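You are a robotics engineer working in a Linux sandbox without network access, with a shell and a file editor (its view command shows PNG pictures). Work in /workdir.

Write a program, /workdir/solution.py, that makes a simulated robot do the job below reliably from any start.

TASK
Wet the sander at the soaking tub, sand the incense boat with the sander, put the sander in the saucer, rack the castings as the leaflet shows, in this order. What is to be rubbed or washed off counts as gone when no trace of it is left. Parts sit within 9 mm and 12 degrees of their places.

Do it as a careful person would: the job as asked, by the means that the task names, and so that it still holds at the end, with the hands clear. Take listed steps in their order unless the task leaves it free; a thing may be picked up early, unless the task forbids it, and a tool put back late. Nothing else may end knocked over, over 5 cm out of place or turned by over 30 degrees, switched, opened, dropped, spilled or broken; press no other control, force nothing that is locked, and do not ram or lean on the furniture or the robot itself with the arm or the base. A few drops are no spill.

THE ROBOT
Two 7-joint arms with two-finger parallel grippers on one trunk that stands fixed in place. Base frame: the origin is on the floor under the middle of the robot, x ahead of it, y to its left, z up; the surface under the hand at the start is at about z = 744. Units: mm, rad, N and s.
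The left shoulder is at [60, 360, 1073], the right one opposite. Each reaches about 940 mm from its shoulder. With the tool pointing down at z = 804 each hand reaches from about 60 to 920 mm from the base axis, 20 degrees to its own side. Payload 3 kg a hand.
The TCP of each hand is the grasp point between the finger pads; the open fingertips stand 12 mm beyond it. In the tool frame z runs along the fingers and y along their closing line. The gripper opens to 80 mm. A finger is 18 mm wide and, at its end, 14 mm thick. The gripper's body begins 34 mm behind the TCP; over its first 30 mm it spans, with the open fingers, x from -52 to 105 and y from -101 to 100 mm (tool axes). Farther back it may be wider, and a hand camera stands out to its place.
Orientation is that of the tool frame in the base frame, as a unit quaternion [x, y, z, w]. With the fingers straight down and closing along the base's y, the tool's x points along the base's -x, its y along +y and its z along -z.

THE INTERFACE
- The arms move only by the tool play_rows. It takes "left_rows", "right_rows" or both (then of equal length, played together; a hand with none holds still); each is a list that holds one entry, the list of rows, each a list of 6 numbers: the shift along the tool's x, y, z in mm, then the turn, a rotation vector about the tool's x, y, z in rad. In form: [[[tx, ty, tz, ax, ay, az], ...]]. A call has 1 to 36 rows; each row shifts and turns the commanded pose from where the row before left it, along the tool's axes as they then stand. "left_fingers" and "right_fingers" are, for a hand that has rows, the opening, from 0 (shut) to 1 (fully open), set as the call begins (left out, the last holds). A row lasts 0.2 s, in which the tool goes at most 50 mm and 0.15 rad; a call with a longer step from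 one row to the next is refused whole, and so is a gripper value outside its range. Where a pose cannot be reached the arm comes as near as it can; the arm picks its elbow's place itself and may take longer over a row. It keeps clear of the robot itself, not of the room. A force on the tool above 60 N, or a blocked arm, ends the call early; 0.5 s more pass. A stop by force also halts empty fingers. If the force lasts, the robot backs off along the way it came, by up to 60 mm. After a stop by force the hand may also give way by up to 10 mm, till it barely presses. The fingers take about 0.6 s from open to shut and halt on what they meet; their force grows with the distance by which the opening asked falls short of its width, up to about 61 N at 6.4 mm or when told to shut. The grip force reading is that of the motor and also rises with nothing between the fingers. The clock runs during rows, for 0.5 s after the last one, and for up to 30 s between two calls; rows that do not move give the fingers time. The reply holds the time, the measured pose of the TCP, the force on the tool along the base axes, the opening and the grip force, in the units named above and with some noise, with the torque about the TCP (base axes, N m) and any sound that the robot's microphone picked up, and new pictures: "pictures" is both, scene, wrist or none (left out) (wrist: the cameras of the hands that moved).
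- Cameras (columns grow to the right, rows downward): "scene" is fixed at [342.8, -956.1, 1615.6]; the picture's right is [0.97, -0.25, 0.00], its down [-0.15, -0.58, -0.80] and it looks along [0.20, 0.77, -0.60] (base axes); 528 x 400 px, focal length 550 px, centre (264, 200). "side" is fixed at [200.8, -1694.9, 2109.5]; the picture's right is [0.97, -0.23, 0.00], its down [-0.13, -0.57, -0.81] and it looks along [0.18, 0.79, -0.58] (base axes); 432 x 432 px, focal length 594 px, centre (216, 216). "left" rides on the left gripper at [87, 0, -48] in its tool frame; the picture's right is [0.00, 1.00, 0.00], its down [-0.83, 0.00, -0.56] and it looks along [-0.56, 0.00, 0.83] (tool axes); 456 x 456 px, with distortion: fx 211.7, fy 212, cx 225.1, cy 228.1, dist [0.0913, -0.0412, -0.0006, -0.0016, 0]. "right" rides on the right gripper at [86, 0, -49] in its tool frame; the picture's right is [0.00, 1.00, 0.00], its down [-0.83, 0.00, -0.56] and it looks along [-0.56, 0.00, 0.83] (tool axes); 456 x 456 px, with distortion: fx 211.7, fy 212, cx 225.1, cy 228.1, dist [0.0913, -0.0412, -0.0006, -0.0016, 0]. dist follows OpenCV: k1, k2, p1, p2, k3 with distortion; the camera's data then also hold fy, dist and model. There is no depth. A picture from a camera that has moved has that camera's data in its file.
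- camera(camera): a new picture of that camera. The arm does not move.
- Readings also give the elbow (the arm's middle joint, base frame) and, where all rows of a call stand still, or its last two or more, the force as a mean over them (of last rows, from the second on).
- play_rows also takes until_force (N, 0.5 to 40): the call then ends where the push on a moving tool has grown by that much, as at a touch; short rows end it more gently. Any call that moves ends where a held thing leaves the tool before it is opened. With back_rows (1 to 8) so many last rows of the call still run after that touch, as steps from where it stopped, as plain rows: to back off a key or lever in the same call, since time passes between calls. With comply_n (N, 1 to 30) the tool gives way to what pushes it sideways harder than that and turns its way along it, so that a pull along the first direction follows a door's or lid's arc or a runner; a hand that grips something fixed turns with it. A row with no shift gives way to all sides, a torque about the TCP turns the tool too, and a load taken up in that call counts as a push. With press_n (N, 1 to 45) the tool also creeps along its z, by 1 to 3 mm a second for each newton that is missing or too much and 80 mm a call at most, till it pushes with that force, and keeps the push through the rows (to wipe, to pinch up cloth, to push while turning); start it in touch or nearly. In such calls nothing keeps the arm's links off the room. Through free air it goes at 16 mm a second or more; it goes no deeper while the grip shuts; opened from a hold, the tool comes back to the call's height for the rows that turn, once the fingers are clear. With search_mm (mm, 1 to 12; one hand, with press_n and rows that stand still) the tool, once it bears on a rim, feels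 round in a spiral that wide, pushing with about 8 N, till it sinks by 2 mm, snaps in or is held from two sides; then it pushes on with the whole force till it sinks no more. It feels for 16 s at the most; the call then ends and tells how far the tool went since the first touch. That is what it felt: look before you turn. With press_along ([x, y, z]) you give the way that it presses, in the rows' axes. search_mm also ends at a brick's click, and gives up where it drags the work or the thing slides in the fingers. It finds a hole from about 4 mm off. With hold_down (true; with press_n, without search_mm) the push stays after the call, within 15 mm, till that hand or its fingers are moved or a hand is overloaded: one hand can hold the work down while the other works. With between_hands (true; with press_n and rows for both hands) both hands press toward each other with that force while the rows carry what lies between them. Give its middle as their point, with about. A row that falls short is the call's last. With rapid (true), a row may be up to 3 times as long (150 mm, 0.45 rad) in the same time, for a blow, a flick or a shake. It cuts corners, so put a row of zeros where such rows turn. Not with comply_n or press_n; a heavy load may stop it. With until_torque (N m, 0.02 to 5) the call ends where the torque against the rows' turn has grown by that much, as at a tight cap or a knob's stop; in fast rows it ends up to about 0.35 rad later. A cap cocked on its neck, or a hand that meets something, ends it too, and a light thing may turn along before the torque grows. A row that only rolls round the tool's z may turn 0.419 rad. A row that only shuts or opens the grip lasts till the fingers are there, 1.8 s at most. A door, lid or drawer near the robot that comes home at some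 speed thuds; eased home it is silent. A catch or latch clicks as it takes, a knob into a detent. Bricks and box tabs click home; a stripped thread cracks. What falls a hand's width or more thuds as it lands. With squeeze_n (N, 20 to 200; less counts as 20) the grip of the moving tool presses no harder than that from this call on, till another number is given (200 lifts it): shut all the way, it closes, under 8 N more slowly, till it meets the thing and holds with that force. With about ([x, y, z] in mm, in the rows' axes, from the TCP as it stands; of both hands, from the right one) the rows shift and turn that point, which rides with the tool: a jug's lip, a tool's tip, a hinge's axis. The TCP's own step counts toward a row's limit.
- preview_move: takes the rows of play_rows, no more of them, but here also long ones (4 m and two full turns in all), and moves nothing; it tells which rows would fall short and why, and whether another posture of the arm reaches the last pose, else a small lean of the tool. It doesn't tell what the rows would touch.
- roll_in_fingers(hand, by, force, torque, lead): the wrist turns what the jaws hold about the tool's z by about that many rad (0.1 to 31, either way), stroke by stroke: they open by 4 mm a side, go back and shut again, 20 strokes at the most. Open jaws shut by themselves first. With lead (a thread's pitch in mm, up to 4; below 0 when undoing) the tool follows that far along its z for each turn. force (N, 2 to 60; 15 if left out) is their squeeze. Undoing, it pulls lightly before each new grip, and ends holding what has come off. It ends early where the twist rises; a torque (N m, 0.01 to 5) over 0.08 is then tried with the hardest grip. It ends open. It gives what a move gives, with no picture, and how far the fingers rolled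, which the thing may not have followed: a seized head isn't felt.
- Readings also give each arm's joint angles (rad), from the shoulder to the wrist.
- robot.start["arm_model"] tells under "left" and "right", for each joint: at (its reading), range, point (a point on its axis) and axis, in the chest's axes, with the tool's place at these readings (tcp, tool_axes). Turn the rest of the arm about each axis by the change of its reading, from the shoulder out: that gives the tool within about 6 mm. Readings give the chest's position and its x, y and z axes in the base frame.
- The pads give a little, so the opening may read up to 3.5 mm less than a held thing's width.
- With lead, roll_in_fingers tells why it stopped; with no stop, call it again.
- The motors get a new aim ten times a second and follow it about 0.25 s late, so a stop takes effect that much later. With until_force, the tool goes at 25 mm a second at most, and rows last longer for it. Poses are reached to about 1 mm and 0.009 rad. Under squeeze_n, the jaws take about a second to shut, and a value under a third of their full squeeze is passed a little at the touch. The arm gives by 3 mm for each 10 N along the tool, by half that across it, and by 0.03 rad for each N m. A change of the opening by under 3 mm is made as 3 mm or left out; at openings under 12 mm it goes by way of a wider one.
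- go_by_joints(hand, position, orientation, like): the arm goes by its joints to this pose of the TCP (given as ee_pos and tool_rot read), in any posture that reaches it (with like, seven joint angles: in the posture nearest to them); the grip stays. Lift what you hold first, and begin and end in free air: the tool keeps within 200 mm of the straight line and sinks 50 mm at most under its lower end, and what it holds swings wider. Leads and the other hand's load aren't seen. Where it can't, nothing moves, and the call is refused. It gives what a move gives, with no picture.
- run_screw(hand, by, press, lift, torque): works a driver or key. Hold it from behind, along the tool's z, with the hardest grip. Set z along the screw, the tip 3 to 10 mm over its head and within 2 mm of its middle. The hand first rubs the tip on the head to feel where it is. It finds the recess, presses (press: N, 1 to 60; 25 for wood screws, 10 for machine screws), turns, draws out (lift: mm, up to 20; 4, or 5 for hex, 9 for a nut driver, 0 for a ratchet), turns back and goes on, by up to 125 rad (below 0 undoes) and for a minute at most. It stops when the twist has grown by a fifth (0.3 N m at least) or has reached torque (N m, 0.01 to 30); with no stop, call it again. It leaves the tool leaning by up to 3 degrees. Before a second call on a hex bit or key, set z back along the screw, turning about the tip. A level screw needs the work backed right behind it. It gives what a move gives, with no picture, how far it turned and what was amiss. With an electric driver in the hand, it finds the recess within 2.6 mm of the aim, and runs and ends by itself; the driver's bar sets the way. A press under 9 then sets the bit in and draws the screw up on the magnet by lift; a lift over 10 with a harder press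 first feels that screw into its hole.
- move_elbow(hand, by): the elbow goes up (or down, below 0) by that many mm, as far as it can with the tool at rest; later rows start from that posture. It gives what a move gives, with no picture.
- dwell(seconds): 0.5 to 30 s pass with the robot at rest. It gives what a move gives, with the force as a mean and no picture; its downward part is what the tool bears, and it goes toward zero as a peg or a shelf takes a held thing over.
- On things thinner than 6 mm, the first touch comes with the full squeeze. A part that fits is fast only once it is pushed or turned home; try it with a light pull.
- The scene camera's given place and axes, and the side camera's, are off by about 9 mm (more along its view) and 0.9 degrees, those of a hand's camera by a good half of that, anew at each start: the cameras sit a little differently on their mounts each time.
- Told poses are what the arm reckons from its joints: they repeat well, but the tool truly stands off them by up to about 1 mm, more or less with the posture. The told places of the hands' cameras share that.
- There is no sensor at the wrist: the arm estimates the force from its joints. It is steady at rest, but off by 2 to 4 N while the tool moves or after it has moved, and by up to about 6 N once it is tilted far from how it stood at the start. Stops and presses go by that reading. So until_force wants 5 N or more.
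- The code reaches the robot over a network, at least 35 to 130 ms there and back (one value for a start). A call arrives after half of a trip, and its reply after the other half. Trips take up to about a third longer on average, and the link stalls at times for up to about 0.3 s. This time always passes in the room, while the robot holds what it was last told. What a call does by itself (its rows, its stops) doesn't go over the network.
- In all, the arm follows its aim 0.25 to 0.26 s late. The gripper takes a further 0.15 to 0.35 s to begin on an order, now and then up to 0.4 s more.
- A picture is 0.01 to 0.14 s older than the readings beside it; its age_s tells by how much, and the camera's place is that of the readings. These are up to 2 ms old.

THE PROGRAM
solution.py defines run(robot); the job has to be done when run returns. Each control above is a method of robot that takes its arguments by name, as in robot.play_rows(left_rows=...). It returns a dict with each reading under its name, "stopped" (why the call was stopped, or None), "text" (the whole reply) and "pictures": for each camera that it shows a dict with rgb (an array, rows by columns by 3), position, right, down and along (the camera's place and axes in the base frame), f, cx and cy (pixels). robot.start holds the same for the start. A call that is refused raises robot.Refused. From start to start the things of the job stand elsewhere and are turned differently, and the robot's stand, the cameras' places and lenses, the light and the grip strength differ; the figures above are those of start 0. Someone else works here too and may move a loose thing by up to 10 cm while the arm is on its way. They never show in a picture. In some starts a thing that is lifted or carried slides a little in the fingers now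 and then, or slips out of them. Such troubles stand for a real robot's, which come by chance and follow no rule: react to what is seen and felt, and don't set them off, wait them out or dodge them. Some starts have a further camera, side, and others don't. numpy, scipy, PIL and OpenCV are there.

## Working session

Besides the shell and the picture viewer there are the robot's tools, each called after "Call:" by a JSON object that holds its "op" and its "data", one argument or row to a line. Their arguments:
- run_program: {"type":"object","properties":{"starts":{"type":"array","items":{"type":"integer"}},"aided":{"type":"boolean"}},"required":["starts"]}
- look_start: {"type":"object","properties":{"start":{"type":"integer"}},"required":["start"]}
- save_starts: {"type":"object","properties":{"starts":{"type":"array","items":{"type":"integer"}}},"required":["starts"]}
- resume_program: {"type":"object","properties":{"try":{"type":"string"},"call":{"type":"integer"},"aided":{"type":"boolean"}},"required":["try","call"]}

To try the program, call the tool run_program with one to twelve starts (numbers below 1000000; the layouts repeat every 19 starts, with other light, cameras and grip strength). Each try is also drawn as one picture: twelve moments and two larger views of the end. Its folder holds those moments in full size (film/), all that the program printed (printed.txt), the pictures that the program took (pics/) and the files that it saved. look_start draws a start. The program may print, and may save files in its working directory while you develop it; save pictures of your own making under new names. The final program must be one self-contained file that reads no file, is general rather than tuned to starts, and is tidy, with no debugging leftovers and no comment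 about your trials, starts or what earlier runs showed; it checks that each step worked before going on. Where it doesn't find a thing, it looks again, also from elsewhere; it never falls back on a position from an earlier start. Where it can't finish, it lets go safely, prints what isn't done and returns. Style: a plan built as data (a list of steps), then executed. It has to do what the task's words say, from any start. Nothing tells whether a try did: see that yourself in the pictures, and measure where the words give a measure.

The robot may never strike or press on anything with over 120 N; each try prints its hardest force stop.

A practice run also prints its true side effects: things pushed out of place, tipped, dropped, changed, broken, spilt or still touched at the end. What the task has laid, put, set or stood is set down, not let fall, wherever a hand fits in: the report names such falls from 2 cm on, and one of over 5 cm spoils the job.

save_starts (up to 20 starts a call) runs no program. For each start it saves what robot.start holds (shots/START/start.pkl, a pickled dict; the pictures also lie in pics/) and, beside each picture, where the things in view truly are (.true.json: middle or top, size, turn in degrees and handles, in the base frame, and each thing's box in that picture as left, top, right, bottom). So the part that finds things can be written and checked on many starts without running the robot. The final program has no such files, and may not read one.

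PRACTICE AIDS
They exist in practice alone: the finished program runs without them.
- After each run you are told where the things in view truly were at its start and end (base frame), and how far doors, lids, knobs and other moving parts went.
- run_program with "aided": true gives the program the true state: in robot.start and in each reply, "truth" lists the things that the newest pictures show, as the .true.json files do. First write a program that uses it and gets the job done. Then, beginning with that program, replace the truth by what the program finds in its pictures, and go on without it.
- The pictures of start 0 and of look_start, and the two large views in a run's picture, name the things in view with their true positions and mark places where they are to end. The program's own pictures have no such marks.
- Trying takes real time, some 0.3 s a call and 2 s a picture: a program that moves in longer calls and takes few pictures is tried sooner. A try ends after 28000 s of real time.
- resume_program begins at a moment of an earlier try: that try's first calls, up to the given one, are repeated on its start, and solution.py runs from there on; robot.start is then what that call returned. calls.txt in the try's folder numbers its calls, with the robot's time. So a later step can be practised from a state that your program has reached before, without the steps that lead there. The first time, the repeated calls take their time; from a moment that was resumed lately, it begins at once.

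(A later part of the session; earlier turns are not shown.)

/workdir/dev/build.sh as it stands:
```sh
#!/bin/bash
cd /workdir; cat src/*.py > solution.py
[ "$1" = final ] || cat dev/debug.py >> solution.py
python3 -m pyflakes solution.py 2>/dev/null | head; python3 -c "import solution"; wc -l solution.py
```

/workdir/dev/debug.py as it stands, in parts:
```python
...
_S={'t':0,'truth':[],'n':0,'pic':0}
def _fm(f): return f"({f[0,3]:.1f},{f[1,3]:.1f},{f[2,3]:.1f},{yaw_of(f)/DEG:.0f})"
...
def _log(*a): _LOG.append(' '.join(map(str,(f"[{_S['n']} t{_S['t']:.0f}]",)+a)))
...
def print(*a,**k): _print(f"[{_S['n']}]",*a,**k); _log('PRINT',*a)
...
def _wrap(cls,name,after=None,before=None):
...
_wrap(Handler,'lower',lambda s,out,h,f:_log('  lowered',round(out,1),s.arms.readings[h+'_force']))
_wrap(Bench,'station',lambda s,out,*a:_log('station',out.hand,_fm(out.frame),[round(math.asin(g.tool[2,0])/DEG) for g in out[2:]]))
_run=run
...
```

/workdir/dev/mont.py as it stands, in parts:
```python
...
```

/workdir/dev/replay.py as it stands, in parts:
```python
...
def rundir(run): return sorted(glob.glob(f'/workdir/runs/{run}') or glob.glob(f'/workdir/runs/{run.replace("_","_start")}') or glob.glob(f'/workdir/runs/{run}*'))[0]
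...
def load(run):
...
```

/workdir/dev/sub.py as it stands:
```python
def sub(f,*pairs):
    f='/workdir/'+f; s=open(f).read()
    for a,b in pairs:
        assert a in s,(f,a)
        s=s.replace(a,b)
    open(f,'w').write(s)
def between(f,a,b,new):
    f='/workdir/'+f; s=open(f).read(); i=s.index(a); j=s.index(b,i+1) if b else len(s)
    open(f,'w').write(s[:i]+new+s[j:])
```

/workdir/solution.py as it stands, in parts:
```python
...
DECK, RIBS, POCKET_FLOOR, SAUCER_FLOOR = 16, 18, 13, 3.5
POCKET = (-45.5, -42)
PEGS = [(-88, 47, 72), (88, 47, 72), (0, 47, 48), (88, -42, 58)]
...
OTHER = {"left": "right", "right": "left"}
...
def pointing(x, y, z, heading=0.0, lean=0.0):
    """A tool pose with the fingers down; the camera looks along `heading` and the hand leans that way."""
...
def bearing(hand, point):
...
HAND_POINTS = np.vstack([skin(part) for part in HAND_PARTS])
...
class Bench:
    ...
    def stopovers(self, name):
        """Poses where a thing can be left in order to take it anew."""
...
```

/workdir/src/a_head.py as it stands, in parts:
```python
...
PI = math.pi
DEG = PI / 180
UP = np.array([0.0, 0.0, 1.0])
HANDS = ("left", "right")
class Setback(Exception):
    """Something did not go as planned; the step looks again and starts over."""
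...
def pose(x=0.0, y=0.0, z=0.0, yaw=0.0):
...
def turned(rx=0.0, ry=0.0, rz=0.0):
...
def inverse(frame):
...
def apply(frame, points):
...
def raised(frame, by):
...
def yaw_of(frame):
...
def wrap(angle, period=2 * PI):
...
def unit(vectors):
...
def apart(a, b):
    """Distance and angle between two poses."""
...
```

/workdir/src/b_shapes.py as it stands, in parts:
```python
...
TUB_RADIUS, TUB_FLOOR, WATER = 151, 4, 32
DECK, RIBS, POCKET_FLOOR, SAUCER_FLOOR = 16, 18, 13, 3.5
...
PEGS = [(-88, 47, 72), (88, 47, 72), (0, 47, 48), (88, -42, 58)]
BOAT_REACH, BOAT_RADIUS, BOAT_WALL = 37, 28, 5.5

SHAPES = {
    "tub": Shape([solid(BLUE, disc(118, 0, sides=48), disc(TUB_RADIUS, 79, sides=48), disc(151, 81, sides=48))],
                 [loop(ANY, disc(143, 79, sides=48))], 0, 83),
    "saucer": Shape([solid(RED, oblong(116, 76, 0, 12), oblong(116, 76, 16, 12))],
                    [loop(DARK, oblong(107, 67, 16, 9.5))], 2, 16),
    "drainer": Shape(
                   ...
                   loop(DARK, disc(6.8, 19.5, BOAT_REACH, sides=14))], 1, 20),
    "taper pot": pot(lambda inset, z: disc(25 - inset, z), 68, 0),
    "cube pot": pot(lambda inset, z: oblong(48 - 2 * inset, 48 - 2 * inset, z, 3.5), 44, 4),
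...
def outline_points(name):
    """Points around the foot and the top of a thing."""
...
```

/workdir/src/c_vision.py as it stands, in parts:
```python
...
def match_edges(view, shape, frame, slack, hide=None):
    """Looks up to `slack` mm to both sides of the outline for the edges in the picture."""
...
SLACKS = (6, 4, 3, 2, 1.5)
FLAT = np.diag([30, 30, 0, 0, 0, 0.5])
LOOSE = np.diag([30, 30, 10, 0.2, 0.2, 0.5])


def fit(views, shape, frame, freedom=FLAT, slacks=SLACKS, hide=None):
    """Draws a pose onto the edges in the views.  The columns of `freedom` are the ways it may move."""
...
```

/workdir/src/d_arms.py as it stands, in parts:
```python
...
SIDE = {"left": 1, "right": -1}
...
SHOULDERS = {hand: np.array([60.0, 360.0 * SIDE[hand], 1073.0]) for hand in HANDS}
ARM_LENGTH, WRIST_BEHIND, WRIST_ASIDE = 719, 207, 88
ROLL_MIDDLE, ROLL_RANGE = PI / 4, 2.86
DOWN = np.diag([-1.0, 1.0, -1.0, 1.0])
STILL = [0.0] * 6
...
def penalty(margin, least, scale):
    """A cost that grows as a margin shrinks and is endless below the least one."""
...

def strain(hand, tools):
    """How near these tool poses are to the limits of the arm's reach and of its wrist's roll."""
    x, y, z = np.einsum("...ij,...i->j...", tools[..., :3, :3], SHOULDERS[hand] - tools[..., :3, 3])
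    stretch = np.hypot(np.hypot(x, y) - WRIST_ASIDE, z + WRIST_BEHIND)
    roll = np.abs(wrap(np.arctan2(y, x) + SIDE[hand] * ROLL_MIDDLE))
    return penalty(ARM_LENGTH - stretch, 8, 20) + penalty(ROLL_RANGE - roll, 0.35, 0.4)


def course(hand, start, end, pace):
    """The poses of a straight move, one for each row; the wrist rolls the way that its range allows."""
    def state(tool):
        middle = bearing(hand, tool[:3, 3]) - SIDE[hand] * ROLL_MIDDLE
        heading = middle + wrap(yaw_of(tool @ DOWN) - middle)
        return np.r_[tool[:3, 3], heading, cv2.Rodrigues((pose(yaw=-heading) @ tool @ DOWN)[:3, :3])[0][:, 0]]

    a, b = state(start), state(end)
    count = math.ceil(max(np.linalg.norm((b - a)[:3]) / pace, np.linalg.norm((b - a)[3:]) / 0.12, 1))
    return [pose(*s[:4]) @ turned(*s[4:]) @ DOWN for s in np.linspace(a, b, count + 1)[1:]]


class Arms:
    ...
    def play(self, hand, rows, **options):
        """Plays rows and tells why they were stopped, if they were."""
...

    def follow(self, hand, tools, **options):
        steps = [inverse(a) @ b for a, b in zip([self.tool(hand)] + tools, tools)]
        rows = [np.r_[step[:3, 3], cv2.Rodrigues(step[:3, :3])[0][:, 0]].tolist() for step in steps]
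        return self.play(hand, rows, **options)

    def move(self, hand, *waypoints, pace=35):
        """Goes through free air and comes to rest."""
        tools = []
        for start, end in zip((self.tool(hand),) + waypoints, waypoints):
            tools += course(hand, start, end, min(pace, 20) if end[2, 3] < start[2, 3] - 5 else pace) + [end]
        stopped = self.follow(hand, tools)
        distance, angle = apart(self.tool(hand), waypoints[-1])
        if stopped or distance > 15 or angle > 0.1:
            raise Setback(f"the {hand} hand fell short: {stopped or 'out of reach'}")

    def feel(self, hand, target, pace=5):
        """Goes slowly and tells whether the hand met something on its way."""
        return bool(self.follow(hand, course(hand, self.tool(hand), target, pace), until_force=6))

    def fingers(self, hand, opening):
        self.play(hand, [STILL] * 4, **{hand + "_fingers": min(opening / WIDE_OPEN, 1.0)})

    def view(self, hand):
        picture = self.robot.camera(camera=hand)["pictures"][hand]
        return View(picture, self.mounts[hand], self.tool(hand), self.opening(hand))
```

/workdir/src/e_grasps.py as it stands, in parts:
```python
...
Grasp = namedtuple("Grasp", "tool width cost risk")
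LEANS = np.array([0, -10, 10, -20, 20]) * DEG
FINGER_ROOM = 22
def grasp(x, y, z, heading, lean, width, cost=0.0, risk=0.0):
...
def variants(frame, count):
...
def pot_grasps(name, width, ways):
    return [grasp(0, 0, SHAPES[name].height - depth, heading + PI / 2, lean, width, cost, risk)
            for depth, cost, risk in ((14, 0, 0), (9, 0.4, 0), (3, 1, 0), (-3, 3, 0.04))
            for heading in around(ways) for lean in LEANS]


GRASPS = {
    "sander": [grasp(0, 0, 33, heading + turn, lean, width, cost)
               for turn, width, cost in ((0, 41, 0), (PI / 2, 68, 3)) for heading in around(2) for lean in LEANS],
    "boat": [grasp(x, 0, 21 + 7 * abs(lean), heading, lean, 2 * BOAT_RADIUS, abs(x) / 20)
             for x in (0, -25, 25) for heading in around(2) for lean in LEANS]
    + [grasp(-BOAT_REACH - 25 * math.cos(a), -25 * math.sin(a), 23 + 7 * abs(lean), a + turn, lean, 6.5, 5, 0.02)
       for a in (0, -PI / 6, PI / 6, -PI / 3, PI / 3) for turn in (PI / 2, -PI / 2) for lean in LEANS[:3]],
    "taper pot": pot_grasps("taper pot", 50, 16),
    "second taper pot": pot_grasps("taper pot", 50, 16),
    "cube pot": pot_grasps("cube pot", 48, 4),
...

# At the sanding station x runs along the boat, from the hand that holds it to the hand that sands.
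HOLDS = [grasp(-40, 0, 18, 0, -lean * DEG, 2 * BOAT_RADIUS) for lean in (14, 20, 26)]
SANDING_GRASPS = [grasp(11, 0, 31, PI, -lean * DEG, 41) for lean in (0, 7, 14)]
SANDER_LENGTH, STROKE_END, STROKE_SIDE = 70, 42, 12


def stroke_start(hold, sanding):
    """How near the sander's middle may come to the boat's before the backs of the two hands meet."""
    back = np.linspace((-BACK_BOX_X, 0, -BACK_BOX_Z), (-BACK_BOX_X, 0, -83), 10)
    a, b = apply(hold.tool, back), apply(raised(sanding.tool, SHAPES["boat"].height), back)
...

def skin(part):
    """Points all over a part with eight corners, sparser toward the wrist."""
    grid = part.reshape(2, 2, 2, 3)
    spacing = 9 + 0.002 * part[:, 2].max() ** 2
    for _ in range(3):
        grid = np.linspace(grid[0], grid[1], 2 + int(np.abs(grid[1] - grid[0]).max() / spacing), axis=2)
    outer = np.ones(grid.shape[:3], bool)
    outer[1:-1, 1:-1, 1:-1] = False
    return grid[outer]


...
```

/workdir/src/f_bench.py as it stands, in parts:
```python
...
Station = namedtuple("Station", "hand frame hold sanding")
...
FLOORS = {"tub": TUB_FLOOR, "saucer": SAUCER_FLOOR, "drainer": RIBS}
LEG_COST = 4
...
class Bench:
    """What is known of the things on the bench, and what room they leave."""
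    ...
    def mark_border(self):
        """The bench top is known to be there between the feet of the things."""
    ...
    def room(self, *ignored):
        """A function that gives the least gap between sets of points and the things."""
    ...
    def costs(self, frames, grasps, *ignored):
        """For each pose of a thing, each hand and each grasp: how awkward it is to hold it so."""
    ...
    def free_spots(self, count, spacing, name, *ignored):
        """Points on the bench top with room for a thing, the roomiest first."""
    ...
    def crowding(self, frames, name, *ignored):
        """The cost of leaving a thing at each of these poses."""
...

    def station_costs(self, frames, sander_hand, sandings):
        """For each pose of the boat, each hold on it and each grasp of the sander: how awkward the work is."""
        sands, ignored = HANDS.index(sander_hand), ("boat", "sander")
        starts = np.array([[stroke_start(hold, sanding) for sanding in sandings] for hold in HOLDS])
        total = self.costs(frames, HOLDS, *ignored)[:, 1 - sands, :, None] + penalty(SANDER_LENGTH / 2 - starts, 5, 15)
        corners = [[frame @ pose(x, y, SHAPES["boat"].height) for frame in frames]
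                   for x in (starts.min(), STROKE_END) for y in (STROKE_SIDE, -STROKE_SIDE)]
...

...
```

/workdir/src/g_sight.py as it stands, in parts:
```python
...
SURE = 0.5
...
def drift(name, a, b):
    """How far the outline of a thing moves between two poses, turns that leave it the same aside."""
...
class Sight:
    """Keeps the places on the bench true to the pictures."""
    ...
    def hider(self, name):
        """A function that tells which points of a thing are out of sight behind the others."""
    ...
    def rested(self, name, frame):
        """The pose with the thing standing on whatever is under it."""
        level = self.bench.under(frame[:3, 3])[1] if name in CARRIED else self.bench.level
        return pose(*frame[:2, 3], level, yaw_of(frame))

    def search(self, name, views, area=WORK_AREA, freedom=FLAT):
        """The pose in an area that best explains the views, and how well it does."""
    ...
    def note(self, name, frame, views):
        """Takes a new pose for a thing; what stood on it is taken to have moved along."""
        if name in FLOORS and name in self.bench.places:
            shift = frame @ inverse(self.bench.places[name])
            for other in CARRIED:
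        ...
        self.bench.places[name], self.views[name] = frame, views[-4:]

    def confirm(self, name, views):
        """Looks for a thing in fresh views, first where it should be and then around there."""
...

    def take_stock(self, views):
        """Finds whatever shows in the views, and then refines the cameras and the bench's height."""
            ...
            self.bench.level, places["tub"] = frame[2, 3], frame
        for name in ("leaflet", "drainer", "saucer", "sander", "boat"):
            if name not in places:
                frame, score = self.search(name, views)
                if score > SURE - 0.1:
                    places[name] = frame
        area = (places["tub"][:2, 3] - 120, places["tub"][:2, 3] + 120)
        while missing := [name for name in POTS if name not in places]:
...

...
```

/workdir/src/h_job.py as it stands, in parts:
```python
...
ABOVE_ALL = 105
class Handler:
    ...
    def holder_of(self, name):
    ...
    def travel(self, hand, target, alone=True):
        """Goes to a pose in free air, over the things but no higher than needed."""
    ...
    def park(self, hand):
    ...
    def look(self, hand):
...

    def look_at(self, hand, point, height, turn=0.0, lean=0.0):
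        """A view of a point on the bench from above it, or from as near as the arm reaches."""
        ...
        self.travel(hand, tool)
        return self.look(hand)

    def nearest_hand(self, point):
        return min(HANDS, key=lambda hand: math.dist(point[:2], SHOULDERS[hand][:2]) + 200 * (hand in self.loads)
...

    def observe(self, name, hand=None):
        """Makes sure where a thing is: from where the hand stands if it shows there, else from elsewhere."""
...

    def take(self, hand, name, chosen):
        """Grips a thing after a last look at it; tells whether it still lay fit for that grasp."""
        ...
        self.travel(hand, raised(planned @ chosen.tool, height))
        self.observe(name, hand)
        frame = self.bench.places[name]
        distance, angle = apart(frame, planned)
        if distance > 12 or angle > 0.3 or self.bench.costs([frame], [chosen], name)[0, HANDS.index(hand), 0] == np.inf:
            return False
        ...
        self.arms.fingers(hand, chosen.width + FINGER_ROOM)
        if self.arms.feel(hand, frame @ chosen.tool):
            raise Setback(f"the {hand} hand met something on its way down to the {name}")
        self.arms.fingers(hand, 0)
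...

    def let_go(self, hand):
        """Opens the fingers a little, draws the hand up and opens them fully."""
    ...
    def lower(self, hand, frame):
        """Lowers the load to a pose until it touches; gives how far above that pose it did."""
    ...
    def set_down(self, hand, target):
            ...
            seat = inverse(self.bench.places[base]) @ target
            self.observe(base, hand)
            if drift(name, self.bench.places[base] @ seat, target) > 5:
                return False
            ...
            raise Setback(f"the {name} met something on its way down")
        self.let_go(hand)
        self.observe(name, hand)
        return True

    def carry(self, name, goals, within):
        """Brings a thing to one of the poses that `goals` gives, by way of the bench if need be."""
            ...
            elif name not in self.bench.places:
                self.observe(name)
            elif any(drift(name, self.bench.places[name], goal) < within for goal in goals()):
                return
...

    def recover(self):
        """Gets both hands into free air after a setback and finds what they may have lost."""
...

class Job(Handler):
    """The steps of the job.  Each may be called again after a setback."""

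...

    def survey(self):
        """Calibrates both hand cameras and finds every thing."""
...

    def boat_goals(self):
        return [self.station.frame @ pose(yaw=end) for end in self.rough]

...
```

```bash
cd /workdir && grep -n "tub\|cube" runs/011_start3/log.txt | cut -c1-260 | head; grep -n "confirm" runs/011_start3/log.txt | tail -12 | cut -c1-120; cat > dev/t7.py <<'E'
from lib import *
import re
def bench_from(run,upto=1e9):
    B=Bench(); 
    for l in open(f'/workdir/runs/{run}/log.txt'):
        if int(re.match(r'\[(\d+)',l).group(1))>upto: break
        if 'stock level' in l:
            B.level=float(l.split()[4])
            for n,x,y,z,w in re.findall(r' ([a-z][a-z -]{2,4})\((.*?),(.*?),(.*?),(.*?)\)',l):
                B.places[[k for k in SHAPES if k.startswith(n)][0]]=pose(float(x),float(y),float(z),float(w)*DEG)
            B.mark_border()
        m=re.search(r'confirm (.*?) True \((.*?),(.*?),(.*?),(.*?)\)',l)
        if m: n,x,y,z,w=m.groups(); B.places[n]=pose(float(x),float(y),float(z),float(w)*DEG)
    return B
if __name__=='__main__':
    B=bench_from('011_start3'); n='cube pot'
    for c in (B.costs([B.places[n]],GRASPS[n],n)[0],B.costs([B.places['drainer']@pose(0,47,RIBS)],GRASPS[n],n)[0]):
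        print(c.reshape(2,4,20).round(0))
E
python3 dev/t7.py
```

```text
1:[22 t44] stock level 732.8 tub(726.6,195.1,732.8,-1)0.48 leafl(1027.3,-65.9,732.8,-86)0.88 drain(834.0,-340.3,732.8,-91)0.77 sauce(646.2,-235.4,732.8,-94)0.69 sande(635.2,-33.3,732.8,174)0.87 boat(803.2,-53.2,732.8,33)0.61 cube (660.2,241.7,736.8,9)0.83 tape
3:[34 t104] stock level 732.2 tub(726.8,194.4,732.2,-4)0.42 leafl(1028.9,-66.1,732.2,-86)0.92 drain(834.0,-340.1,732.2,-91)0.75 sauce(645.9,-235.1,732.2,-94)0.70 sande(635.2,-33.8,732.2,174)0.87 boat(805.1,-54.8,732.2,34)0.81 cube (661.2,243.1,736.2,9)0.81 tap
17:[59 t162]     search tub (729.8,203.1,732.2,14) 0.9
18:[59 t162]   confirm tub True (729.8,203.1,732.2,-13) 0.89 err [-0.2, 0.1, 0.7] 0.0 tilt 0
20:[61 t165]   confirm tub True (729.8,203.0,732.2,-13) 0.9 err [-0.2, 0.0, 0.7] 0.0 tilt 0
26:[94 t263]   confirm tub True (729.8,203.1,732.2,-13) 0.9 err [-0.2, 0.1, 0.7] 0.0 tilt 0
99:[268 t671] PRINT rack the cube pot: no hand can bring the cube pot to its place
100:[274 t679] PRINT rack the cube pot: no hand can bring the cube pot to its place
101:[280 t688] PRINT rack the cube pot: no hand can bring the cube pot to its place
102:[280 t688] PRINT Not done: rack the cube pot; rack the six-sided pot; draw the hands back
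64:[198 t505]   confirm boat True (793.2,-294.0,745.2,-91) 0.94 err [0.2, 0.0, 1.2] 0.1 tilt 0
67:[202 t518]   confirm taper pot True (771.3,270.7,736.2,-21) 0.85 err [-0.7, -0.3, 1.2] 0.0 tilt 180
70:[204 t526]   confirm taper pot True (771.0,270.7,736.2,-17) 0.64 err [-1.0, -0.3, 1.2] 0.0 tilt 180
75:[217 t549]   confirm taper pot True (648.2,-31.8,732.2,-2) 0.88 err [-0.8, -0.8, 1.2] 0.0 tilt 180
77:[221 t563]   confirm taper pot True (648.0,-31.6,732.2,-1) 0.87 err [-1.0, -0.6, 1.2] 0.0 tilt 180
81:[227 t575]   confirm drainer True (833.5,-339.5,732.2,-91) 0.72 err [0.5, -0.5, 1.2] 0.3 tilt 0
83:[234 t588]   confirm taper pot True (882.8,-251.4,750.2,-23) 0.79 err [-0.2, -0.4, 1.2] 0.0 tilt 180
85:[238 t603]   confirm second taper pot True (798.3,161.0,736.2,172) 0.81 err [-0.7, -1.0, 1.2] 0.0 tilt 180
90:[251 t630]   confirm second taper pot True (649.4,-92.0,732.2,-4) 0.85 err [-0.6, 0.0, 1.2] 0.0 tilt 180
92:[255 t645]   confirm second taper pot True (649.9,-92.1,732.2,-3) 0.78 err [-0.1, -0.1, 1.2] 0.0 tilt 180
96:[261 t658]   confirm drainer True (833.6,-339.4,732.2,-91) 0.75 err [0.6, -0.4, 1.2] 0.3 tilt 0
98:[268 t671]   confirm second taper pot True (879.7,-427.8,750.2,-67) 0.87 err [-0.3, 0.2, 1.2] 0.0 tilt 180
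[[[inf inf inf inf inf inf inf inf inf inf inf inf inf inf inf inf inf inf inf inf]
  [inf inf inf inf inf inf inf inf inf inf inf inf inf inf inf inf inf inf inf inf]
  [inf inf inf inf inf inf inf inf inf inf inf inf inf inf inf inf inf inf inf inf]
  [inf inf inf inf inf  6. inf inf inf inf inf inf inf inf inf  5. inf inf inf inf]]

 [[inf inf inf inf inf inf inf inf inf inf inf inf inf inf inf inf inf inf inf inf]
  [inf inf inf inf inf inf inf inf inf inf inf inf inf inf inf inf inf inf inf inf]
  [inf inf inf inf inf inf inf inf inf inf inf inf inf inf inf inf inf inf inf inf]
  [inf inf inf inf inf inf inf inf inf inf inf inf inf inf inf inf inf inf inf inf]]]
[[[inf inf inf inf inf inf inf inf inf inf inf inf inf inf inf inf inf inf inf inf]
  [inf inf inf inf inf inf inf inf inf inf inf inf inf inf inf inf inf inf inf inf]
  [inf inf inf inf inf inf inf inf inf inf inf inf inf inf inf inf inf inf inf inf]
  [inf inf inf inf inf inf inf inf inf inf inf inf inf inf inf inf inf inf inf inf]]

 [[inf inf inf inf inf inf inf inf inf inf inf inf inf inf inf inf inf inf inf inf]
  [inf inf inf inf inf inf inf inf inf inf inf inf inf inf inf inf inf inf inf inf]
  [inf  9. inf inf inf inf inf inf inf inf inf inf 10. inf inf inf inf inf inf inf]
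  [inf  5. inf  4. inf inf inf inf inf inf inf inf  6. inf  5. inf inf inf inf inf]]]
```

```bash
cd /workdir && python3 - <<'E'
import sys; sys.path.insert(0,'dev')
from sub import *
# ---- arms
between('src/d_arms.py','def strain(','def course(','''def posture(hand, tools):
    """For tool poses: how far the wrist is from the shoulder, and how far it is rolled from its middle."""
    x, y, z = np.einsum("...ij,...i->j...", tools[..., :3, :3], SHOULDERS[hand] - tools[..., :3, 3])
    return (np.hypot(np.hypot(x, y) - WRIST_ASIDE, z + WRIST_BEHIND),
            np.abs(wrap(np.arctan2(y, x) + SIDE[hand] * ROLL_MIDDLE)))


def strain(hand, tools):
    """How near these tool poses are to the limits of the arm's reach and of its wrist's roll."""
    stretch, roll = posture(hand, tools)
    return penalty(ARM_LENGTH - stretch, 8, 20) + penalty(ROLL_RANGE - roll, 0.35, 0.4)


def within_reach(hand, tool):
    """The pose, drawn toward the shoulder if the arm is too short for it."""
    for _ in range(2):
        excess = max(posture(hand, tool)[0] + 6 - ARM_LENGTH, 0)
        tool = pose(*excess * unit(SHOULDERS[hand][:2] - tool[:2, 3])) @ tool
    return tool


''')
sub('src/d_arms.py',
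('''    return [pose(*s[:4]) @ turned(*s[4:]) @ DOWN for s in np.linspace(a, b, count + 1)[1:]]
''','''    between = np.linspace(a, b, count + 1)[1:-1]
    return [within_reach(hand, pose(*s[:4]) @ turned(*s[4:]) @ DOWN) for s in between] + [end]


def rows_through(tools):
    """The rows that lead from the first of these poses through the others."""
    steps = [inverse(a) @ b for a, b in zip(tools, tools[1:])]
    return [np.r_[step[:3, 3], cv2.Rodrigues(step[:3, :3])[0][:, 0]].tolist() for step in steps]
'''))
between('src/d_arms.py','    def follow(','    def move(','''    def follow(self, hand, tools, **options):
        return self.play(hand, rows_through([self.tool(hand)] + tools), **options)

    def can_go(self, ways):
        """Whether the hands could go through their waypoints, one hand after the other."""
        rows, length = {}, 0
        for hand, waypoints in ways.items():
            tools = [self.tool(hand)]
            for end in waypoints:
                tools += course(hand, tools[-1], end, 500)[::-8][::-1]
            rows[hand + "_rows"] = [STILL] * length + rows_through(tools)
            length += len(tools) - 1
        reply = self.robot.preview_move(**{key: [own + [STILL] * (length - len(own))] for key, own in rows.items()})
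        return "fall short" not in reply["text"]

''')
between('src/d_arms.py','    def feel(','    def fingers(','''    def feel(self, hand, target, pace=5):
        """Goes slowly and tells whether the hand met something; a true touch comes twice at one place."""
        for _ in range(4):
            before = self.tool(hand)
            stopped = self.follow(hand, course(hand, before, target, pace), until_force=6)
            if stopped and "left the tool" in stopped:
                raise Setback(f"the {hand} hand lost what it held")
            if not stopped or apart(before, self.tool(hand))[0] < 2:
                break
        return bool(stopped)

    def rub(self, hand, stroke, force):
        """Presses down and goes to and fro a few times, from where the hand is and back there."""
        axes = self.tool(hand)[:3, :3]
        rows = [np.r_[way * stroke @ axes / 2, 0, 0, 0].tolist() for way in (1, 1, 0, -1, -1, 0)]
        stopped = self.play(hand, rows * 6, press_n=force, press_along=(-UP @ axes).tolist())
        if stopped or "out of reach" in self.readings["text"]:
            raise Setback(f"the strokes were cut short: {stopped or 'out of reach'}")

''')
# ---- grasps
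between('src/e_grasps.py','GRASPS = {','    "taper pot"','''GRASPS = {
    "sander": [grasp(x, 0, 33, heading + turn, lean, width, cost)
               for x, turn, width, cost in ((0, 0, 41, 0), (-23, 0, 41, 2), (23, 0, 41, 2), (0, PI / 2, 68, 3))
               for heading in around(2) for lean in LEANS],
    "boat": [grasp(x, 0, 21 + 7 * abs(lean), heading, lean, 2 * BOAT_RADIUS, (x / 22) ** 2)
             for x in (0, -22, 22, -37, 37) for heading in around(2) for lean in LEANS]
    + [grasp(-BOAT_REACH - 25 * math.cos(a), -25 * math.sin(a), 23 + 7 * abs(lean), a + turn, lean, 6.5, 5, 0.02)
       for a in (0, -PI / 6, PI / 6, -PI / 3, PI / 3) for turn in (PI / 2, -PI / 2) for lean in LEANS[:3]],
''')
sub('src/e_grasps.py',('[0, -10, 10, -20, 20]','[0, -10, 10, -20, 20, -30, 30]'),
('(-3, 3, 0.04))\n            for heading in around(ways) for lean in LEANS]','(-3, 3, 0.04), (-5.5, 8, 0.1))\n            for heading in around(ways) for lean in LEANS[:5]]'))
between('src/e_grasps.py','# At the sanding','def skin(','''# At the sanding station x runs along the boat, from the hand that holds it to the hand that sands.
# The hands lean apart to make room for their wrists.  All through a stroke the sander's face spans
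# the boat from its middle to beyond its end, so that no edge of the sander can catch on the rim.
HOLDS = [grasp(-40, 0, 18, 0, -lean * DEG, 2 * BOAT_RADIUS, cost) for lean, cost in ((26, 0), (20, 2.5))]
SANDING_GRASPS = [grasp(11, 0, 31, PI, -lean * DEG, 41, cost) for lean, cost in ((20, 0), (14, 0.7), (7, 5))]
STROKE_NEAR, STROKE_FAR, STROKE_SIDE = 31, 49, 12


''')
sub('src/b_shapes.py',('BOAT_REACH, BOAT_RADIUS, BOAT_WALL = 37, 28, 5.5','BOAT_REACH, BOAT_RADIUS = 37, 28'))
sub('src/c_vision.py',('LOOSE = np.diag([30, 30, 10, 0.2, 0.2, 0.5])\n',''))
# ---- bench
between('src/f_bench.py','    def station_costs(',None,'''    def station_costs(self, frames, sander_hand, holds, sandings):
        """For each pose of the boat, each hold on it and each grasp of the sander: how awkward the work is."""
        sands, ignored = HANDS.index(sander_hand), ("boat", "sander")
        corners = [[frame @ pose(x, y, SHAPES["boat"].height) for frame in frames]
                   for x in (STROKE_NEAR, STROKE_FAR) for y in (STROKE_SIDE, -STROKE_SIDE)]
        holding = self.costs(frames, holds, *ignored)[:, 1 - sands] + [g.cost for g in holds]
        sanding = np.max([self.costs(each, sandings, *ignored)[:, sands] for each in corners], axis=0)
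        gaps = self.room(*ignored)(apply(np.array(corners), outline_points("sander"))).min(0)
        across = np.array([frame[1, 0] * SIDE[sander_hand] for frame in frames])
        lying = penalty(gaps, 2, 5) + penalty(across, 0.4, 0.5) + self.crowding(frames, *ignored)
        return holding[:, :, None] + sanding[:, None] + [g.cost for g in sandings] + lying[:, None, None]

    def dips(self):
        """The poses of the sander with its face under the water."""
        return variants(raised(self.places["tub"], WATER - 10), 24)

    def stations(self, hands, sandings):
        """Where the boat could lie for one of these hands to sand it while the other holds it, best first."""
        spots, options = self.free_spots(90, 22, "boat", "sander"), []
        for hand in hands:
            frames = [pose(*spot, SIDE[hand] * PI / 2 + turn * DEG) for spot in spots for turn in range(-60, 61, 15)]
            frames = [frame for frame, cost in zip(frames, self.crowding(frames, "boat", "sander")) if cost < np.inf]
            fetching = self.costs(self.dips(), sandings, "sander").min(0)[HANDS.index(hand)]
            if "sander" in self.places:
                taking = self.costs(variants(self.places["sander"], 2), sandings, "sander").min(0)
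                fetching += taking[HANDS.index(hand)].clip(0, 2.5 * LEG_COST)
            if frames and fetching.min() < np.inf:
                in_the_way = (self.crowding(frames, "boat") - self.crowding(frames, "boat", "sander")).clip(0, 2)
                total = self.station_costs(frames, hand, HOLDS, sandings) + in_the_way[:, None, None] + fetching
                options += [(total[i, j, k], Station(hand, frames[i], HOLDS[j], sandings[k]))
                            for i, j, k in np.argwhere(total < np.inf)]
        return [station for _, station in sorted(options, key=lambda option: option[0])]


''')
# ---- sight
sub('src/g_sight.py',
('''        return pose(*frame[:2, 3], level, yaw_of(frame))''','''        return pose(*frame[:2, 3], level, yaw_of(frame) if SHAPES[name].symmetry else 0.0)'''),
('''        if name in FLOORS and name in self.bench.places:
''','''        if name in FLOORS and drift(name, frame, self.bench.places.get(name, frame)) > 15:
'''),
('''        for name in ("leaflet", "drainer", "saucer", "sander", "boat"):
            if name not in places:
                frame, score = self.search(name, views)
                if score > SURE - 0.1:
                    places[name] = frame
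''','''        for name in ("tub", "leaflet", "drainer", "saucer", "sander", "boat"):
            known = fit(views, SHAPES[name], places[name], slacks=(), hide=self.hider(name))[1] if name in places else 0
            if known < SURE + 0.15:
                frame, score = self.search(name, views)
                if score > max(known, SURE - 0.1):
                    places[name] = self.rested(name, frame)
'''),
('''    def take_stock(''','''    def missing(self, view):
        """The things that ought to show well in a view and don't."""
        names = []
        for name, frame in self.bench.places.items():
            hide = self.hider(name)
            match = match_edges(view, SHAPES[name], frame, 1.5, hide)
            if match and match.share > 0.45 and math.dist(frame[:3, 3], view.told[:3, 3]) < 400:
                if fit([view], SHAPES[name], frame, slacks=SLACKS[2:], hide=hide)[1] < SURE - 0.1:
                    names.append(name)
        return names

    def take_stock('''))
E
cat > dev/t8.py <<'E'
from replay import *
from t7 import bench_from
import collections
S=collections.defaultdict(list); W=collections.defaultdict(list)
rng=np.random.default_rng(0)
for run in sys.argv[1:]:
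    V,C,log=load(run); d=rundir(run); txt=open(d+'/log.txt').read()
    for i,n,f in C:
        B=bench_from(d.split('/')[-1],i); held=None; st={}
        for l in txt.split('\n'):
            if not l or int(re.match(r'\[(\d+)',l).group(1))>i: break
            if m:=re.search(r'take \w+ (.*) w',l): last=m.group(1)
            if 'took True' in l: st[last]=1
            if m:=re.search(r'confirm (.*?) True',l): st.pop(m.group(1),0)
        for k in st: B.places.pop(k)
        if re.search(rf'\[{i} t\d+\]\s+in hand',txt): continue
        s=Sight(B); v=V[i]
        for name,frame in B.places.items():
            if name==n: continue
            for wrong in (0,1):
                a=rng.uniform(0,7); r=rng.uniform(30,100)
                fr=pose(r*np.cos(a),r*np.sin(a))@frame if wrong else frame
                hide=s.hider(name); m=match_edges(v,SHAPES[name],fr,1.5,hide)
                if m and m.share>0.45 and math.dist(fr[:3,3],v.told[:3,3])<400:
                    sc=fit([v],SHAPES[name],fr,slacks=SLACKS[2:],hide=hide)[1]; (W if wrong else S)[name].append(sc)
                    if not wrong and sc<0.45: print(run,i,name,round(sc,2),round(m.share,2),round(math.dist(fr[:3,3],v.told[:3,3])))
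for n in S: print(n,len(S[n]),np.percentile(S[n],[0,5,25,50]),len(W[n]) and np.percentile(W[n],[50,75,95,100]))
E
python3 dev/t8.py 011_0 011_2 011_4 011_5
```

```text
sander 10 [0.72 0.76 0.82 0.83] [0.09 0.11 0.16 0.17]
six-sided pot 7 [0.75 0.75 0.76 0.76] [0.06 0.08 0.17 0.23]
saucer 25 [0.46 0.46 0.52 0.62] [0.04 0.13 0.17 0.19]
boat 18 [0.68 0.73 0.85 0.88] [0.07 0.13 0.26 0.32]
second taper pot 16 [0.6  0.61 0.66 0.76] [0.06 0.11 0.16 0.18]
tub 11 [0.55 0.56 0.61 0.84] [0.19 0.26 0.37 0.44]
drainer 18 [0.49 0.57 0.75 0.79] [0.11 0.14 0.16 0.17]
leaflet 1 [0.72 0.72 0.72 0.72] 0
taper pot 6 [0.69 0.69 0.7  0.73] [0.1  0.12 0.23 0.27]
cube pot 5 [0.66 0.67 0.7  0.72] [0.12 0.12 0.13 0.13]
```

```bash
cd /workdir && python3 - <<'E'
import sys; sys.path.insert(0,'dev')
from sub import *
sub('src/g_sight.py',('slacks=SLACKS[2:], hide=hide)[1] < SURE - 0.1:','slacks=SLACKS[2:], hide=hide)[1] < SURE - 0.15:'))
between('src/h_job.py','    def observe(','    def take(','''    def seek(self, name):
        """Looks for a thing from several sides, first where it was and then all over the bench."""
        views = []
        known = [self.bench.places[name][:2, 3]] * 3 if name in self.bench.places else []
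        for point, turn in zip(known + [(600, 250), (600, 0), (600, -200), (600, -400)], itertools.cycle((0, 1, -1))):
            views.append(self.look_at(self.nearest_hand(point), point, 160 + 20 * len(views), turn))
            if self.sight.confirm(name, views):
                return
        self.bench.places.pop(name, None)
        if not self.sight.confirm(name, views):
            raise Setback(f"the {name} is nowhere to be seen")

    def observe(self, hand, *names):
        """Makes sure where some things are, and that the others in the hand's view have not been moved."""
        view = self.look(hand)
        for name in dict.fromkeys(self.sight.missing(view) + list(names)):
            known = self.bench.places[name]
            if not self.sight.confirm(name, [view]):
                self.seek(name)
            if name not in names and drift(name, known, self.bench.places[name]) > 6:
                raise Setback(f"the {name} is not where it was")
        return view

''')
sub('src/h_job.py',
('''        self.observe(name, hand)
        frame = self.bench.places[name]
        distance, angle = apart(frame, planned)
''','''        self.observe(hand, name)
        frame = self.bench.places[name]
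        distance, angle = apart(frame, planned)
'''),
('''        if self.arms.feel(hand, frame @ chosen.tool):
''','''        if self.arms.feel(hand, frame @ chosen.tool) and apart(self.arms.tool(hand), frame @ chosen.tool)[0] > 3:
'''),
('''            self.observe(base, hand)
''','''            self.observe(hand, base)
'''),
('''        else:
            self.look(hand)
''','''        else:
            self.observe(hand)
'''),
('''        self.let_go(hand)
        self.observe(name, hand)
''','''        self.let_go(hand)
        self.observe(hand, name)
'''),
('''                self.observe(name)
            elif any''','''                self.seek(name)
            elif any'''))
between('src/h_job.py','class Job(','    def survey','''SEATS = {
    "sander": ("saucer", pose(z=SAUCER_FLOOR), 2),
    "boat": ("drainer", pose(*POCKET, POCKET_FLOOR), 1),
    "taper pot": ("drainer", pose(*PEGS[0][:2], RIBS), 16),
    "second taper pot": ("drainer", pose(*PEGS[1][:2], RIBS), 16),
    "cube pot": ("drainer", pose(*PEGS[2][:2], RIBS), 4),
    "six-sided pot": ("drainer", pose(*PEGS[3][:2], RIBS), 6),
}
SANDING_FORCE = 10
WAY_IN = [(140, 0, 105), (100, 0, 70), (60, 0, 70), (STROKE_FAR, 0, 30)]


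def over(station, x, y, z):
    """The sanding hand's pose with the middle of the sander's face so far along, across and above the rim."""
    return station.frame @ pose(x, y, SHAPES["boat"].height + z) @ station.sanding.tool


class Job(Handler):
    """The steps of the job.  Each may be called again after a setback."""

    def __init__(self, robot):
        super().__init__(robot)
        self.station = None
        self.cramped = []
        self.rough = [0.0, PI]

''')
sub('src/h_job.py',('''                self.observe(name)
        self.bench.mark_border()''','''                self.seek(name)
        self.bench.mark_border()'''))
between('src/h_job.py','    def boat_goals(',None,'''    def suits(self, station):
        """Whether the things and the robot's own arms leave room to work at a station."""
        if any(drift("boat", station.frame, frame) < 30 for frame in self.cramped):
            return False
        return self.bench.station_costs([station.frame], station.hand, [station.hold], [station.sanding]).min() < np.inf

    def choose_station(self):
        if self.station and self.suits(self.station):
            return
        if self.holder_of("sander"):
            stations = self.bench.stations([self.station.hand], [self.station.sanding])
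        else:
            stations = []
        for hand in HANDS:
            self.park(hand)
        for station in filter(self.suits, stations[:40] + self.bench.stations(HANDS, SANDING_GRASPS)[:120]):
            points = WAY_IN + [(STROKE_NEAR - 8, side, 0) for side in (STROKE_SIDE, -STROKE_SIDE)]
            if self.arms.can_go({OTHER[station.hand]: [station.frame @ station.hold.tool],
                                 station.hand: [over(station, *point) for point in points]}):
                self.station = station
                return
        raise Setback("there is no room to sand the boat")

    def boat_goals(self):
        return [self.station.frame @ pose(yaw=end) for end in self.rough]

    def lay_out(self):
        """Lays the boat where there is room for two hands, unless the sander still lies there."""
        self.choose_station()
        if self.bench.crowding([self.station.frame], "boat")[0] < np.inf:
            self.carry("boat", self.boat_goals, 6)

    def fetch_sander(self):
        """Takes the sander as the sanding needs it, anew if it has shifted in the fingers."""
        self.choose_station()
        hand, sanding = self.station.hand, self.station.sanding
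        ways = [sanding._replace(tool=pose(yaw=yaw) @ sanding.tool) for yaw in around(2)]

        def costs(frames):
            return self.bench.costs(frames, ways, "sander")[:, HANDS.index(hand)]

        for _ in range(5):
            holder = self.holder_of("sander")
            if holder == hand:
                distance, angle = min(apart(self.loads[hand].grasp.tool, way.tool) for way in ways)
                if distance < 5 and angle < 5 * DEG:
                    return
            if not holder and "sander" not in self.bench.places:
                self.seek("sander")
            if not holder and costs([self.bench.places["sander"]]).min() < np.inf:
                self.take(hand, "sander", ways[costs([self.bench.places["sander"]]).argmin()])
            else:
                stops = self.bench.stopovers("sander")
                total = costs(stops).min(1) + self.bench.crowding(stops, "sander")
                self.carry("sander", lambda: list(itertools.compress(stops, total < total.min() + 2)), 6)
        raise Setback("the sander could not be taken")

    def wet(self):
        """Holds the sander's face under the water for a moment."""
        for _ in range(3):
            self.fetch_sander()
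            hand = self.station.hand
            dips, held = self.bench.dips(), self.loads[hand].grasp
            dip = dips[self.bench.costs(dips, [held])[:, HANDS.index(hand), 0].argmin()]
            self.travel(hand, raised(dip, ABOVE_ALL) @ held.tool)
            self.observe(hand, "tub")
            if drift("tub", dip, self.bench.dips()[0]) < 4:
                break
        self.travel(hand, raised(dip, ABOVE_ALL) @ self.loads[hand].grasp.tool)
        if self.arms.feel(hand, dip @ self.loads[hand].grasp.tool):
            raise Setback("the sander met something on its way into the water")
        self.arms.play(hand, [STILL] * 12)
        self.arms.move(hand, raised(self.arms.tool(hand), 40))
        self.arms.play(hand, [STILL] * 5)

    def sand_half(self, end):
        """With the boat held at one end, rubs the sander along both rims of the other half."""
        hand, holder, hold = self.station.hand, OTHER[self.station.hand], self.station.hold
        if not self.take(holder, "boat", hold._replace(tool=pose(yaw=end) @ hold.tool)):
            return
        station = self.station._replace(frame=self.sight.rested("boat", self.arms.tool(holder) @ inverse(hold.tool)))
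        self.bench.places["boat"] = station.frame @ pose(yaw=end)
        del self.loads[holder]
        way_in = [over(station, *point) for point in WAY_IN]
        self.cramped.append(station.frame)
        self.travel(hand, way_in[0], alone=False)
        self.arms.move(hand, *way_in)
        for side in (STROKE_SIDE, -STROKE_SIDE) * PASSES:
            self.arms.move(hand, over(station, STROKE_FAR, side, 15))
            if not self.arms.feel(hand, over(station, STROKE_FAR, side, -8), pace=2):
                raise Setback("the sander did not meet the boat")
            for _ in range(RUBS):
                self.arms.rub(hand, station.frame[:3, 0] * (STROKE_NEAR - STROKE_FAR), SANDING_FORCE)
            self.arms.move(hand, over(station, STROKE_FAR, side, 15))
        self.arms.move(hand, *way_in[::-1])
        self.park(hand)
        self.cramped.pop()
        self.let_go(holder)
        self.observe(holder, "boat")
        self.sight.confirm("boat", [self.look_at(holder, (station.frame @ pose(20))[:2, 3], 95)])
        self.rough.remove(end)

    def sand(self):
        while self.rough:
            self.fetch_sander()
            self.carry("boat", self.boat_goals, 6)
            self.sand_half(min(self.rough, key=lambda end: drift("boat", self.bench.places["boat"],
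                                                                 self.station.frame @ pose(yaw=end))))
            if self.rough:
                self.wet()

    def put(self, name):
        """Puts a thing in its seat on another, turned any of the ways that look the same."""
        base, seat, ways = SEATS[name]
        self.carry(name, lambda: variants(self.bench.places[base] @ seat, ways), 6)

    def check(self):
        """Looks at the saucer and the drainer once more and puts right what is out of its seat."""
        for base in ("saucer", "drainer"):
            point = self.bench.places[base][:2, 3]
            hand = self.nearest_hand(point)
            self.travel(hand, self.lookout(hand, point, 170))
            self.observe(hand, base, *(name for name in SEATS if SEATS[name][0] == base))
        for name in SEATS:
            self.put(name)

    def withdraw(self):
        """Sets down whatever the hands still hold and draws them back."""
        for hand, (name, held) in list(self.loads.items()):
            stops = [self.sight.rested(name, self.arms.tool(hand) @ inverse(held.tool))] + self.bench.stopovers(name)
            costs = self.bench.costs(stops, [held], name)[:, HANDS.index(hand), 0] + self.bench.crowding(stops, name)
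            self.travel(hand, raised(stops[costs.argmin()], 30) @ held.tool)
            self.lower(hand, stops[costs.argmin()])
            self.let_go(hand)
        for hand in HANDS:
            self.park(hand)


PASSES, RUBS = 1, 1
Step = namedtuple("Step", "words action arguments", defaults=[()])

PLAN = [
    Step("look over the bench", Job.survey),
    Step("lay the boat ready", Job.lay_out),
    Step("wet the sander at the soaking tub", Job.wet),
    Step("sand the incense boat", Job.sand),
    Step("put the sander in the saucer", Job.put, ["sander"]),
    Step("rack the incense boat", Job.put, ["boat"]),
    Step("rack a taper pot", Job.put, ["taper pot"]),
    Step("rack the other taper pot", Job.put, ["second taper pot"]),
    Step("rack the cube pot", Job.put, ["cube pot"]),
    Step("rack the six-sided pot", Job.put, ["six-sided pot"]),
    Step("check that all is in its place", Job.check),
    Step("draw the hands back", Job.withdraw),
]


def carry_out(job, step, attempts=4):
    """Tries a step until it works and tells whether it did."""
    for attempt in range(attempts):
        try:
            if attempt:
                job.recover()
            step.action(job, *step.arguments)
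            return True
        except (Setback, job.arms.robot.Refused) as trouble:
            print(f"{step.words}: {trouble}")
    return False


def run(robot):
    job = Job(robot)
    for number, step in enumerate(PLAN):
        if not carry_out(job, step):
            for last in (Step("free the hands", Job.recover), PLAN[-1]):
                carry_out(job, last)
            print("Not done:", "; ".join(left.words for left in PLAN[number:-1] or PLAN[-1:]))
            return
    print("The job is done.")
''')
between('src/h_job.py','    def look_at(','    def nearest_hand','''    def lookout(self, hand, point, height, turn=0.0, lean=0.0):
        """The tool's pose for a view of a point from above it, or from as near as the arm reaches."""
        toward = bearing(hand, point)
        tool = pointing(*point[:2], self.bench.level + height, toward + turn, lean)
        gap = self.bench.room()
        for _ in range(50):
            if strain(hand, tool) < 2 and gap(apply(tool, HAND_POINTS)) > 25:
                break
            tool = pose(-10 * math.cos(toward), -10 * math.sin(toward), 2) @ tool
        return tool

    def look_at(self, hand, *where):
        self.travel(hand, self.lookout(hand, *where))
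        return self.look(hand)

''')
sub('dev/debug.py',("_wrap(Bench,'station',lambda s,out,*a:_log('station',out.hand,_fm(out.frame),[round(math.asin(g.tool[2,0])/DEG) for g in out[2:]]))",
"""def _st(s,out):
    out=s.station
    if _S.get('st') is not out: _log('station',out.hand,_fm(out.frame),[round(math.asin(g.tool[2,0])/DEG) for g in out[2:]]); _S['st']=out
_wrap(Job,'choose_station',_st)
_wrap(Job,'sand_half',lambda s,out,end:_log('sanded',round(end)),lambda s,end:_log('sand half',round(end)))"""))
E
dev/build.sh; echo 'del PLAN[4:]' >> solution.py
```

```text
1504 solution.py
```

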